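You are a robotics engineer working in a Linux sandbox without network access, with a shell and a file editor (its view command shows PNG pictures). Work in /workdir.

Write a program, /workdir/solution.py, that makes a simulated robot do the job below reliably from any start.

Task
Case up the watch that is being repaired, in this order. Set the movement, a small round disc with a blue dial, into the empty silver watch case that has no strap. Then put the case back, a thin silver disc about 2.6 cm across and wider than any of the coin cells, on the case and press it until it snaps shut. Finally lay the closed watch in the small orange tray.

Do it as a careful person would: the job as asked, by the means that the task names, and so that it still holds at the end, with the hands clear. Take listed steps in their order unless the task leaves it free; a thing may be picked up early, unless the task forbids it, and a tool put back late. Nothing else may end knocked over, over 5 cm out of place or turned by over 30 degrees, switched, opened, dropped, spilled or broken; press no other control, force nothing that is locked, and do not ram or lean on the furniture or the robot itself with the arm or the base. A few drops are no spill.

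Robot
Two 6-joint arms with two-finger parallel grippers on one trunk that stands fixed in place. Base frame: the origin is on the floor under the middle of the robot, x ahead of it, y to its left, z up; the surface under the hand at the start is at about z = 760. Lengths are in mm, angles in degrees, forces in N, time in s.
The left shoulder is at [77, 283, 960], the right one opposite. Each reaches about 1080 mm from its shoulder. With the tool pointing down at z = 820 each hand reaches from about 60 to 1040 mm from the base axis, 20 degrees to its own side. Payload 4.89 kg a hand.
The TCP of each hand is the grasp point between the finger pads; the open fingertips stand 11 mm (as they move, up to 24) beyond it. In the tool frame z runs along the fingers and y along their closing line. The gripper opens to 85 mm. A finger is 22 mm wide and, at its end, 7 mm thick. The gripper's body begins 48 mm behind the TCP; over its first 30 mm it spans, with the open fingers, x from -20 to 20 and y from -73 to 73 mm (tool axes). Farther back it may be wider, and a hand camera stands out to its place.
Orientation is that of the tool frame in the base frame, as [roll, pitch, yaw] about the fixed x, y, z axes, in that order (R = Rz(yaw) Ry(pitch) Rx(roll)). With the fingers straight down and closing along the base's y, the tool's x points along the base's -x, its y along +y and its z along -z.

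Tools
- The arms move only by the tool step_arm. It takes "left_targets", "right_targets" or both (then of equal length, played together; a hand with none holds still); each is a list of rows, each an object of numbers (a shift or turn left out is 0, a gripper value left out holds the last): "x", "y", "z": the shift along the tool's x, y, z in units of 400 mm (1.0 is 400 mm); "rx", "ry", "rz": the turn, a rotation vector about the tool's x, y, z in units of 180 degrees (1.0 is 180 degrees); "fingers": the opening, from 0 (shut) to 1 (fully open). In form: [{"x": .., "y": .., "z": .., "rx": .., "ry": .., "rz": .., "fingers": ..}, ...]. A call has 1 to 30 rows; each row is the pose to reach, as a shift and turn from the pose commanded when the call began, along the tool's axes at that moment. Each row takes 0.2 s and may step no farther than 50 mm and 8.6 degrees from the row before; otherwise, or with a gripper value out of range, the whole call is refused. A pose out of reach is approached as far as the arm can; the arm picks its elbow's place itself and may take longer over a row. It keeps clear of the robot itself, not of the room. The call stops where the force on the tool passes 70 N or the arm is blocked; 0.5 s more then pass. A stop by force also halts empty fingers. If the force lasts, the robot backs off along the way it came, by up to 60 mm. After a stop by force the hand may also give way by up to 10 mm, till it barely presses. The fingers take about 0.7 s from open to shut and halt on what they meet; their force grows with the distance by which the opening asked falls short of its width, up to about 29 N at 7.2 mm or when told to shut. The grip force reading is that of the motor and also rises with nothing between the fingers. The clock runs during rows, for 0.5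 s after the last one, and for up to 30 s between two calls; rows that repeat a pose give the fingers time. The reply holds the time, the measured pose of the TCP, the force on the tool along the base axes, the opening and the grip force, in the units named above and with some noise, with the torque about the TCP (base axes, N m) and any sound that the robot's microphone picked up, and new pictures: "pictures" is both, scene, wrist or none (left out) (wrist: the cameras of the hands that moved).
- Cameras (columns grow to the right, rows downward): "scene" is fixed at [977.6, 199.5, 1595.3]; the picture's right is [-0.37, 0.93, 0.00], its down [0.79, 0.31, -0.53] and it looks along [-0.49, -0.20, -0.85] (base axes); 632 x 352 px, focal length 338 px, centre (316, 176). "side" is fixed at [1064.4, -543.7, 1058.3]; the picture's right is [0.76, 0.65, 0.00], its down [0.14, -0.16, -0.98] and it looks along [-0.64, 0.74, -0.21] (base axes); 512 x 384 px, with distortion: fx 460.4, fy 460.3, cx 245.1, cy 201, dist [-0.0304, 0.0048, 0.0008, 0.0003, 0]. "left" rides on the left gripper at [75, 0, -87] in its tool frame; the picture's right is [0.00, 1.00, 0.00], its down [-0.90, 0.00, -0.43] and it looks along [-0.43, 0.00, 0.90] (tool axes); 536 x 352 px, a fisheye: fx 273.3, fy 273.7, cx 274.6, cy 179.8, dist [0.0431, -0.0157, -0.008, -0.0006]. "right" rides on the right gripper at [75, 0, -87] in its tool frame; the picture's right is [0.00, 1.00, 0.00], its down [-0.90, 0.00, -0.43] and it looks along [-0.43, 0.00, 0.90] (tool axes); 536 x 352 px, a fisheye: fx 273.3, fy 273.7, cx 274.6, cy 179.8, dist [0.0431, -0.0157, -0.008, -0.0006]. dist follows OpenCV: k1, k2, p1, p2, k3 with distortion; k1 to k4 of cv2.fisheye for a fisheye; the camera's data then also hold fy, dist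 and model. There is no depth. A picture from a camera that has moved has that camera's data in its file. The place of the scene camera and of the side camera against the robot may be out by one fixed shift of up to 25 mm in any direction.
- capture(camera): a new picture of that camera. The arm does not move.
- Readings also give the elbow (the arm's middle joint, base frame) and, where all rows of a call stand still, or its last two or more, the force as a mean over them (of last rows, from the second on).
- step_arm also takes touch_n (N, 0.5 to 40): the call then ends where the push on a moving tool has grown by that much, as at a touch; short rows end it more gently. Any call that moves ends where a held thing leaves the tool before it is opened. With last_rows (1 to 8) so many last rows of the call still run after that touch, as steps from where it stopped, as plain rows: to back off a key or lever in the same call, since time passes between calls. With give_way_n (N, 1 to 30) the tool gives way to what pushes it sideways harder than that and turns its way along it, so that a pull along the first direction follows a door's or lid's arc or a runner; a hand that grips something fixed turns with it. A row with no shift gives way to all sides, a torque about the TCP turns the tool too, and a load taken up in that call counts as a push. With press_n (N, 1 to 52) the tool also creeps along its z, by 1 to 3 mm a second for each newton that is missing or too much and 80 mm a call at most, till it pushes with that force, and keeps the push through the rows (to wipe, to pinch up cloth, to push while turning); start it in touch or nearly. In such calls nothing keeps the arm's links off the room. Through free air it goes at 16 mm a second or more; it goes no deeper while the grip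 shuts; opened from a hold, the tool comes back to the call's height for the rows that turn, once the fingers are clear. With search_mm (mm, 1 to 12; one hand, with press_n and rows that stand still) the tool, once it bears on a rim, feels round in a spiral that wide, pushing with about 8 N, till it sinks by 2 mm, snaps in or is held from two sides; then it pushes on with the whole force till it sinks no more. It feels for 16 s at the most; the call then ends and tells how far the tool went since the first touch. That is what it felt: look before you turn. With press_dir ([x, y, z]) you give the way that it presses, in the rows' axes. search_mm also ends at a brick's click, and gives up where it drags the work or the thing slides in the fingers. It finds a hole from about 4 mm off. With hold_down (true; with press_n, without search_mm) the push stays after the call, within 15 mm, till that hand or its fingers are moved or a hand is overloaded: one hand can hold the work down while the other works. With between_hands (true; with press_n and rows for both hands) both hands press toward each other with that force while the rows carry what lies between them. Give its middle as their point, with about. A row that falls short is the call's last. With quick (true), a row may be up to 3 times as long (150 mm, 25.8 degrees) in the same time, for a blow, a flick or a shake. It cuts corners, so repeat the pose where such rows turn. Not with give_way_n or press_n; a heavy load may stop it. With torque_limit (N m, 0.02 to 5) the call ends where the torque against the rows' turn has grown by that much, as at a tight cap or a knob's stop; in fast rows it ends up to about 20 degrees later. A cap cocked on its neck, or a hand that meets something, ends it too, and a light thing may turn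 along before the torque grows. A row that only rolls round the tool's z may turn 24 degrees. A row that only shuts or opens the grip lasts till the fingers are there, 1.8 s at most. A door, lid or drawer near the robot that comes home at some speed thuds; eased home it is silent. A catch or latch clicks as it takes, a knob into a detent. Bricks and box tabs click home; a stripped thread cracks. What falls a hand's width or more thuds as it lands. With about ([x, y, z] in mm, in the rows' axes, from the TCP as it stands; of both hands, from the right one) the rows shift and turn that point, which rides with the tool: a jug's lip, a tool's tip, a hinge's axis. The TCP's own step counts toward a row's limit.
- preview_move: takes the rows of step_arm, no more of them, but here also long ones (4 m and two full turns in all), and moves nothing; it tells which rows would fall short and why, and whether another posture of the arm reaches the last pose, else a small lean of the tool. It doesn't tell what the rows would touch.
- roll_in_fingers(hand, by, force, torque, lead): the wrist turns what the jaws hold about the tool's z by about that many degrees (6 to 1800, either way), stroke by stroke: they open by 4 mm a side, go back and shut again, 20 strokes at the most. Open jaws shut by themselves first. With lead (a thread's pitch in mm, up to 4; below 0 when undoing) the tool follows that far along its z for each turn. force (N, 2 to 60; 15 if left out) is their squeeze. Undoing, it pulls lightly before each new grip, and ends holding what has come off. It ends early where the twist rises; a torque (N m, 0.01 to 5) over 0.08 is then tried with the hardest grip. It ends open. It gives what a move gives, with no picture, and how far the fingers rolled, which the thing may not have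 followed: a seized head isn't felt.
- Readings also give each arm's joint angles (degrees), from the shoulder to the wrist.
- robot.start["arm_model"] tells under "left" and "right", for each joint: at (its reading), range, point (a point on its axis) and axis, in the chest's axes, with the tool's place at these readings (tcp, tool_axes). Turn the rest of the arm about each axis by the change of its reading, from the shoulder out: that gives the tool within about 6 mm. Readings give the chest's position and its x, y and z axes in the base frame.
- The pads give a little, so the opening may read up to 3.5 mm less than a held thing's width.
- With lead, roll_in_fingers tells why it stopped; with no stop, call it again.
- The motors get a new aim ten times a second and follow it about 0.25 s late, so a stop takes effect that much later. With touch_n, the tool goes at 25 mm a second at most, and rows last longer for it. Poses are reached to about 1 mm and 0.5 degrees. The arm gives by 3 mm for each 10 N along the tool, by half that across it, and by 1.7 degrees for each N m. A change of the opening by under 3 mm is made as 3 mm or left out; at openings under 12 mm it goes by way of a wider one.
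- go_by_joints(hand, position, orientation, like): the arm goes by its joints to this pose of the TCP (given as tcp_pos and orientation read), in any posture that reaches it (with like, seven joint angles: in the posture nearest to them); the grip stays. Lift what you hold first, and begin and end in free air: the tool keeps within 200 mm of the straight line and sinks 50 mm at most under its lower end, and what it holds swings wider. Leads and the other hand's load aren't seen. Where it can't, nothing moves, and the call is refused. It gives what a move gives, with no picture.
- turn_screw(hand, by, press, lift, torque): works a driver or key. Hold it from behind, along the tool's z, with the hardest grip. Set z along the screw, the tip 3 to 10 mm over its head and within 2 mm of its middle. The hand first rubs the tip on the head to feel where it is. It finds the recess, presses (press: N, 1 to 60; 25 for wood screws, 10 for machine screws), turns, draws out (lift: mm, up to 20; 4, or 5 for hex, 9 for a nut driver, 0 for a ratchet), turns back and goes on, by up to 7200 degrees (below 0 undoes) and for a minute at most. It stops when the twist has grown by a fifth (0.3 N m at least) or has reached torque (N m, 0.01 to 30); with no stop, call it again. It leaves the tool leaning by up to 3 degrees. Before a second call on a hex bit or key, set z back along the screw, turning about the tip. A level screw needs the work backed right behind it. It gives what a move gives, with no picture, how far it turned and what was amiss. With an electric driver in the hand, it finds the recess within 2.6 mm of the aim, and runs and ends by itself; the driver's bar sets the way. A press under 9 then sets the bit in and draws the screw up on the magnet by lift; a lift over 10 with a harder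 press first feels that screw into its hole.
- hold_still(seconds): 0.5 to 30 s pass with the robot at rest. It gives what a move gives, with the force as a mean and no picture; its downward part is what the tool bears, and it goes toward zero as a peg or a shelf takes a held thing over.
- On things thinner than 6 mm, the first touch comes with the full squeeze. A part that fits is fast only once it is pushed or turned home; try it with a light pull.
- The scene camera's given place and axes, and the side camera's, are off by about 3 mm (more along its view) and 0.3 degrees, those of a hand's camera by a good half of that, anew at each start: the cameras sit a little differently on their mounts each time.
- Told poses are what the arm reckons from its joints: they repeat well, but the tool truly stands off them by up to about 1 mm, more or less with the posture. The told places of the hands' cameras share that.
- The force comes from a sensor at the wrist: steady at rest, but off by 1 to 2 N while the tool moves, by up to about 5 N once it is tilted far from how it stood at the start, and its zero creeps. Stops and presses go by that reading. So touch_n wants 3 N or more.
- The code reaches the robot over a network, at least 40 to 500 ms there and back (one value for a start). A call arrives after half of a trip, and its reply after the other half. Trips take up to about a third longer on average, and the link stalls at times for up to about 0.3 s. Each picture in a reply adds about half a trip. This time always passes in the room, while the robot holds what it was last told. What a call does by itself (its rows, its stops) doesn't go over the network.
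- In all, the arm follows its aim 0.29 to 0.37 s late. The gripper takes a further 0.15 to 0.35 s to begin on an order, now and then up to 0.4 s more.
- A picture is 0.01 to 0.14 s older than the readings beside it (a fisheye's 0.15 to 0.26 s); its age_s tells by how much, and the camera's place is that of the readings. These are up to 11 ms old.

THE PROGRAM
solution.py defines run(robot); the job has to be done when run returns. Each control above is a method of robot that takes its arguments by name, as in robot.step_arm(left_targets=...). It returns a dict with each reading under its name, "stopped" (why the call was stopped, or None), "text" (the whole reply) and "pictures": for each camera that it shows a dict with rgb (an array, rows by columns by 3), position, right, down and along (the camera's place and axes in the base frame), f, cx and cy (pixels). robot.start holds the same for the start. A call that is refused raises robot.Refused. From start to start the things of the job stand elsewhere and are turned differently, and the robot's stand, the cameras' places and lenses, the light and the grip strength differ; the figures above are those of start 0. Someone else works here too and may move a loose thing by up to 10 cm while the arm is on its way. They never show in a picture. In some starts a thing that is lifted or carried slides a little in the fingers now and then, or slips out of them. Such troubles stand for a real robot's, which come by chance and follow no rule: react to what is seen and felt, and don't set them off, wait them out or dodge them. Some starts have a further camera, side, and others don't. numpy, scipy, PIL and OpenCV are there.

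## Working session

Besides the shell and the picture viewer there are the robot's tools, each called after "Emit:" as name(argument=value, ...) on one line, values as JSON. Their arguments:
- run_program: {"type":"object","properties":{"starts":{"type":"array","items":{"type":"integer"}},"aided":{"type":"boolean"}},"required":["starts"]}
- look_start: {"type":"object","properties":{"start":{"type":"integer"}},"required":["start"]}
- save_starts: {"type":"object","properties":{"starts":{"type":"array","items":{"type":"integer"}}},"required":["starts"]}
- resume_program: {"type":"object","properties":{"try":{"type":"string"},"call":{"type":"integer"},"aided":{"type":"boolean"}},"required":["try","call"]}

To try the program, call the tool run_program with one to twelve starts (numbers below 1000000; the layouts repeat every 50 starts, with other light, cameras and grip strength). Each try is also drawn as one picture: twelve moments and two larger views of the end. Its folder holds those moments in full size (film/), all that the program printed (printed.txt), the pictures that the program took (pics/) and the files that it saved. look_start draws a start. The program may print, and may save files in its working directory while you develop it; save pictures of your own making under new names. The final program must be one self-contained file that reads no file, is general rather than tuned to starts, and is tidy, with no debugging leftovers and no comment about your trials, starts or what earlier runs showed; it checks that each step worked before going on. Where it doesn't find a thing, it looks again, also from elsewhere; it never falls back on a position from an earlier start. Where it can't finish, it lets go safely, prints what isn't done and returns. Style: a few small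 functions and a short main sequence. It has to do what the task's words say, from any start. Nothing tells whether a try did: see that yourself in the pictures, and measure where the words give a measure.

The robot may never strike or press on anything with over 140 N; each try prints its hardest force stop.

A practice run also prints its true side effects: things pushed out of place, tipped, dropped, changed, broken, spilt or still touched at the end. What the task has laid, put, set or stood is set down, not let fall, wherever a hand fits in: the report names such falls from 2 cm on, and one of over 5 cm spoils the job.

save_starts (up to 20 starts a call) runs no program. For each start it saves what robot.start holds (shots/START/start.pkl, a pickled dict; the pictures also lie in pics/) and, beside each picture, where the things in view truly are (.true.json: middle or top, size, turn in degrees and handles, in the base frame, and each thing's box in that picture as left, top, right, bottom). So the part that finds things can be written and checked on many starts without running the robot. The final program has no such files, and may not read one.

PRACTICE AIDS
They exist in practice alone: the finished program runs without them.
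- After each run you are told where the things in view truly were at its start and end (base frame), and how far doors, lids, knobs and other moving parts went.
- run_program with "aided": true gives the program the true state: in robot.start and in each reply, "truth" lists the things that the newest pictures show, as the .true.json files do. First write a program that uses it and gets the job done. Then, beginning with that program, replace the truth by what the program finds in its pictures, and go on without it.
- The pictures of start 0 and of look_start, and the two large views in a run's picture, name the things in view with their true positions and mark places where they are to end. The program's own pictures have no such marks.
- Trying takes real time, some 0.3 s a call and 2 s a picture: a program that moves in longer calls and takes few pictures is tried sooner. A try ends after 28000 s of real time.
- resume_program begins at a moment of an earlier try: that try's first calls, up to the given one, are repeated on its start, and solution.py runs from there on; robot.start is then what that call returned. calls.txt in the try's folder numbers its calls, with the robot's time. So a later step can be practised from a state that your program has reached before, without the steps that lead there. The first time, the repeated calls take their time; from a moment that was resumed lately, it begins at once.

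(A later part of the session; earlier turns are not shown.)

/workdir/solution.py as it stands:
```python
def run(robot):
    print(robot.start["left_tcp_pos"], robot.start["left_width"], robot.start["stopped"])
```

```bash
cd /workdir && cp sol_v6.py solution.py && cmp solution.py runs/057_start40/solution.py && echo "solution.py is the tested program" && wc -l solution.py
```

```text
solution.py is the tested program
959 solution.py
```

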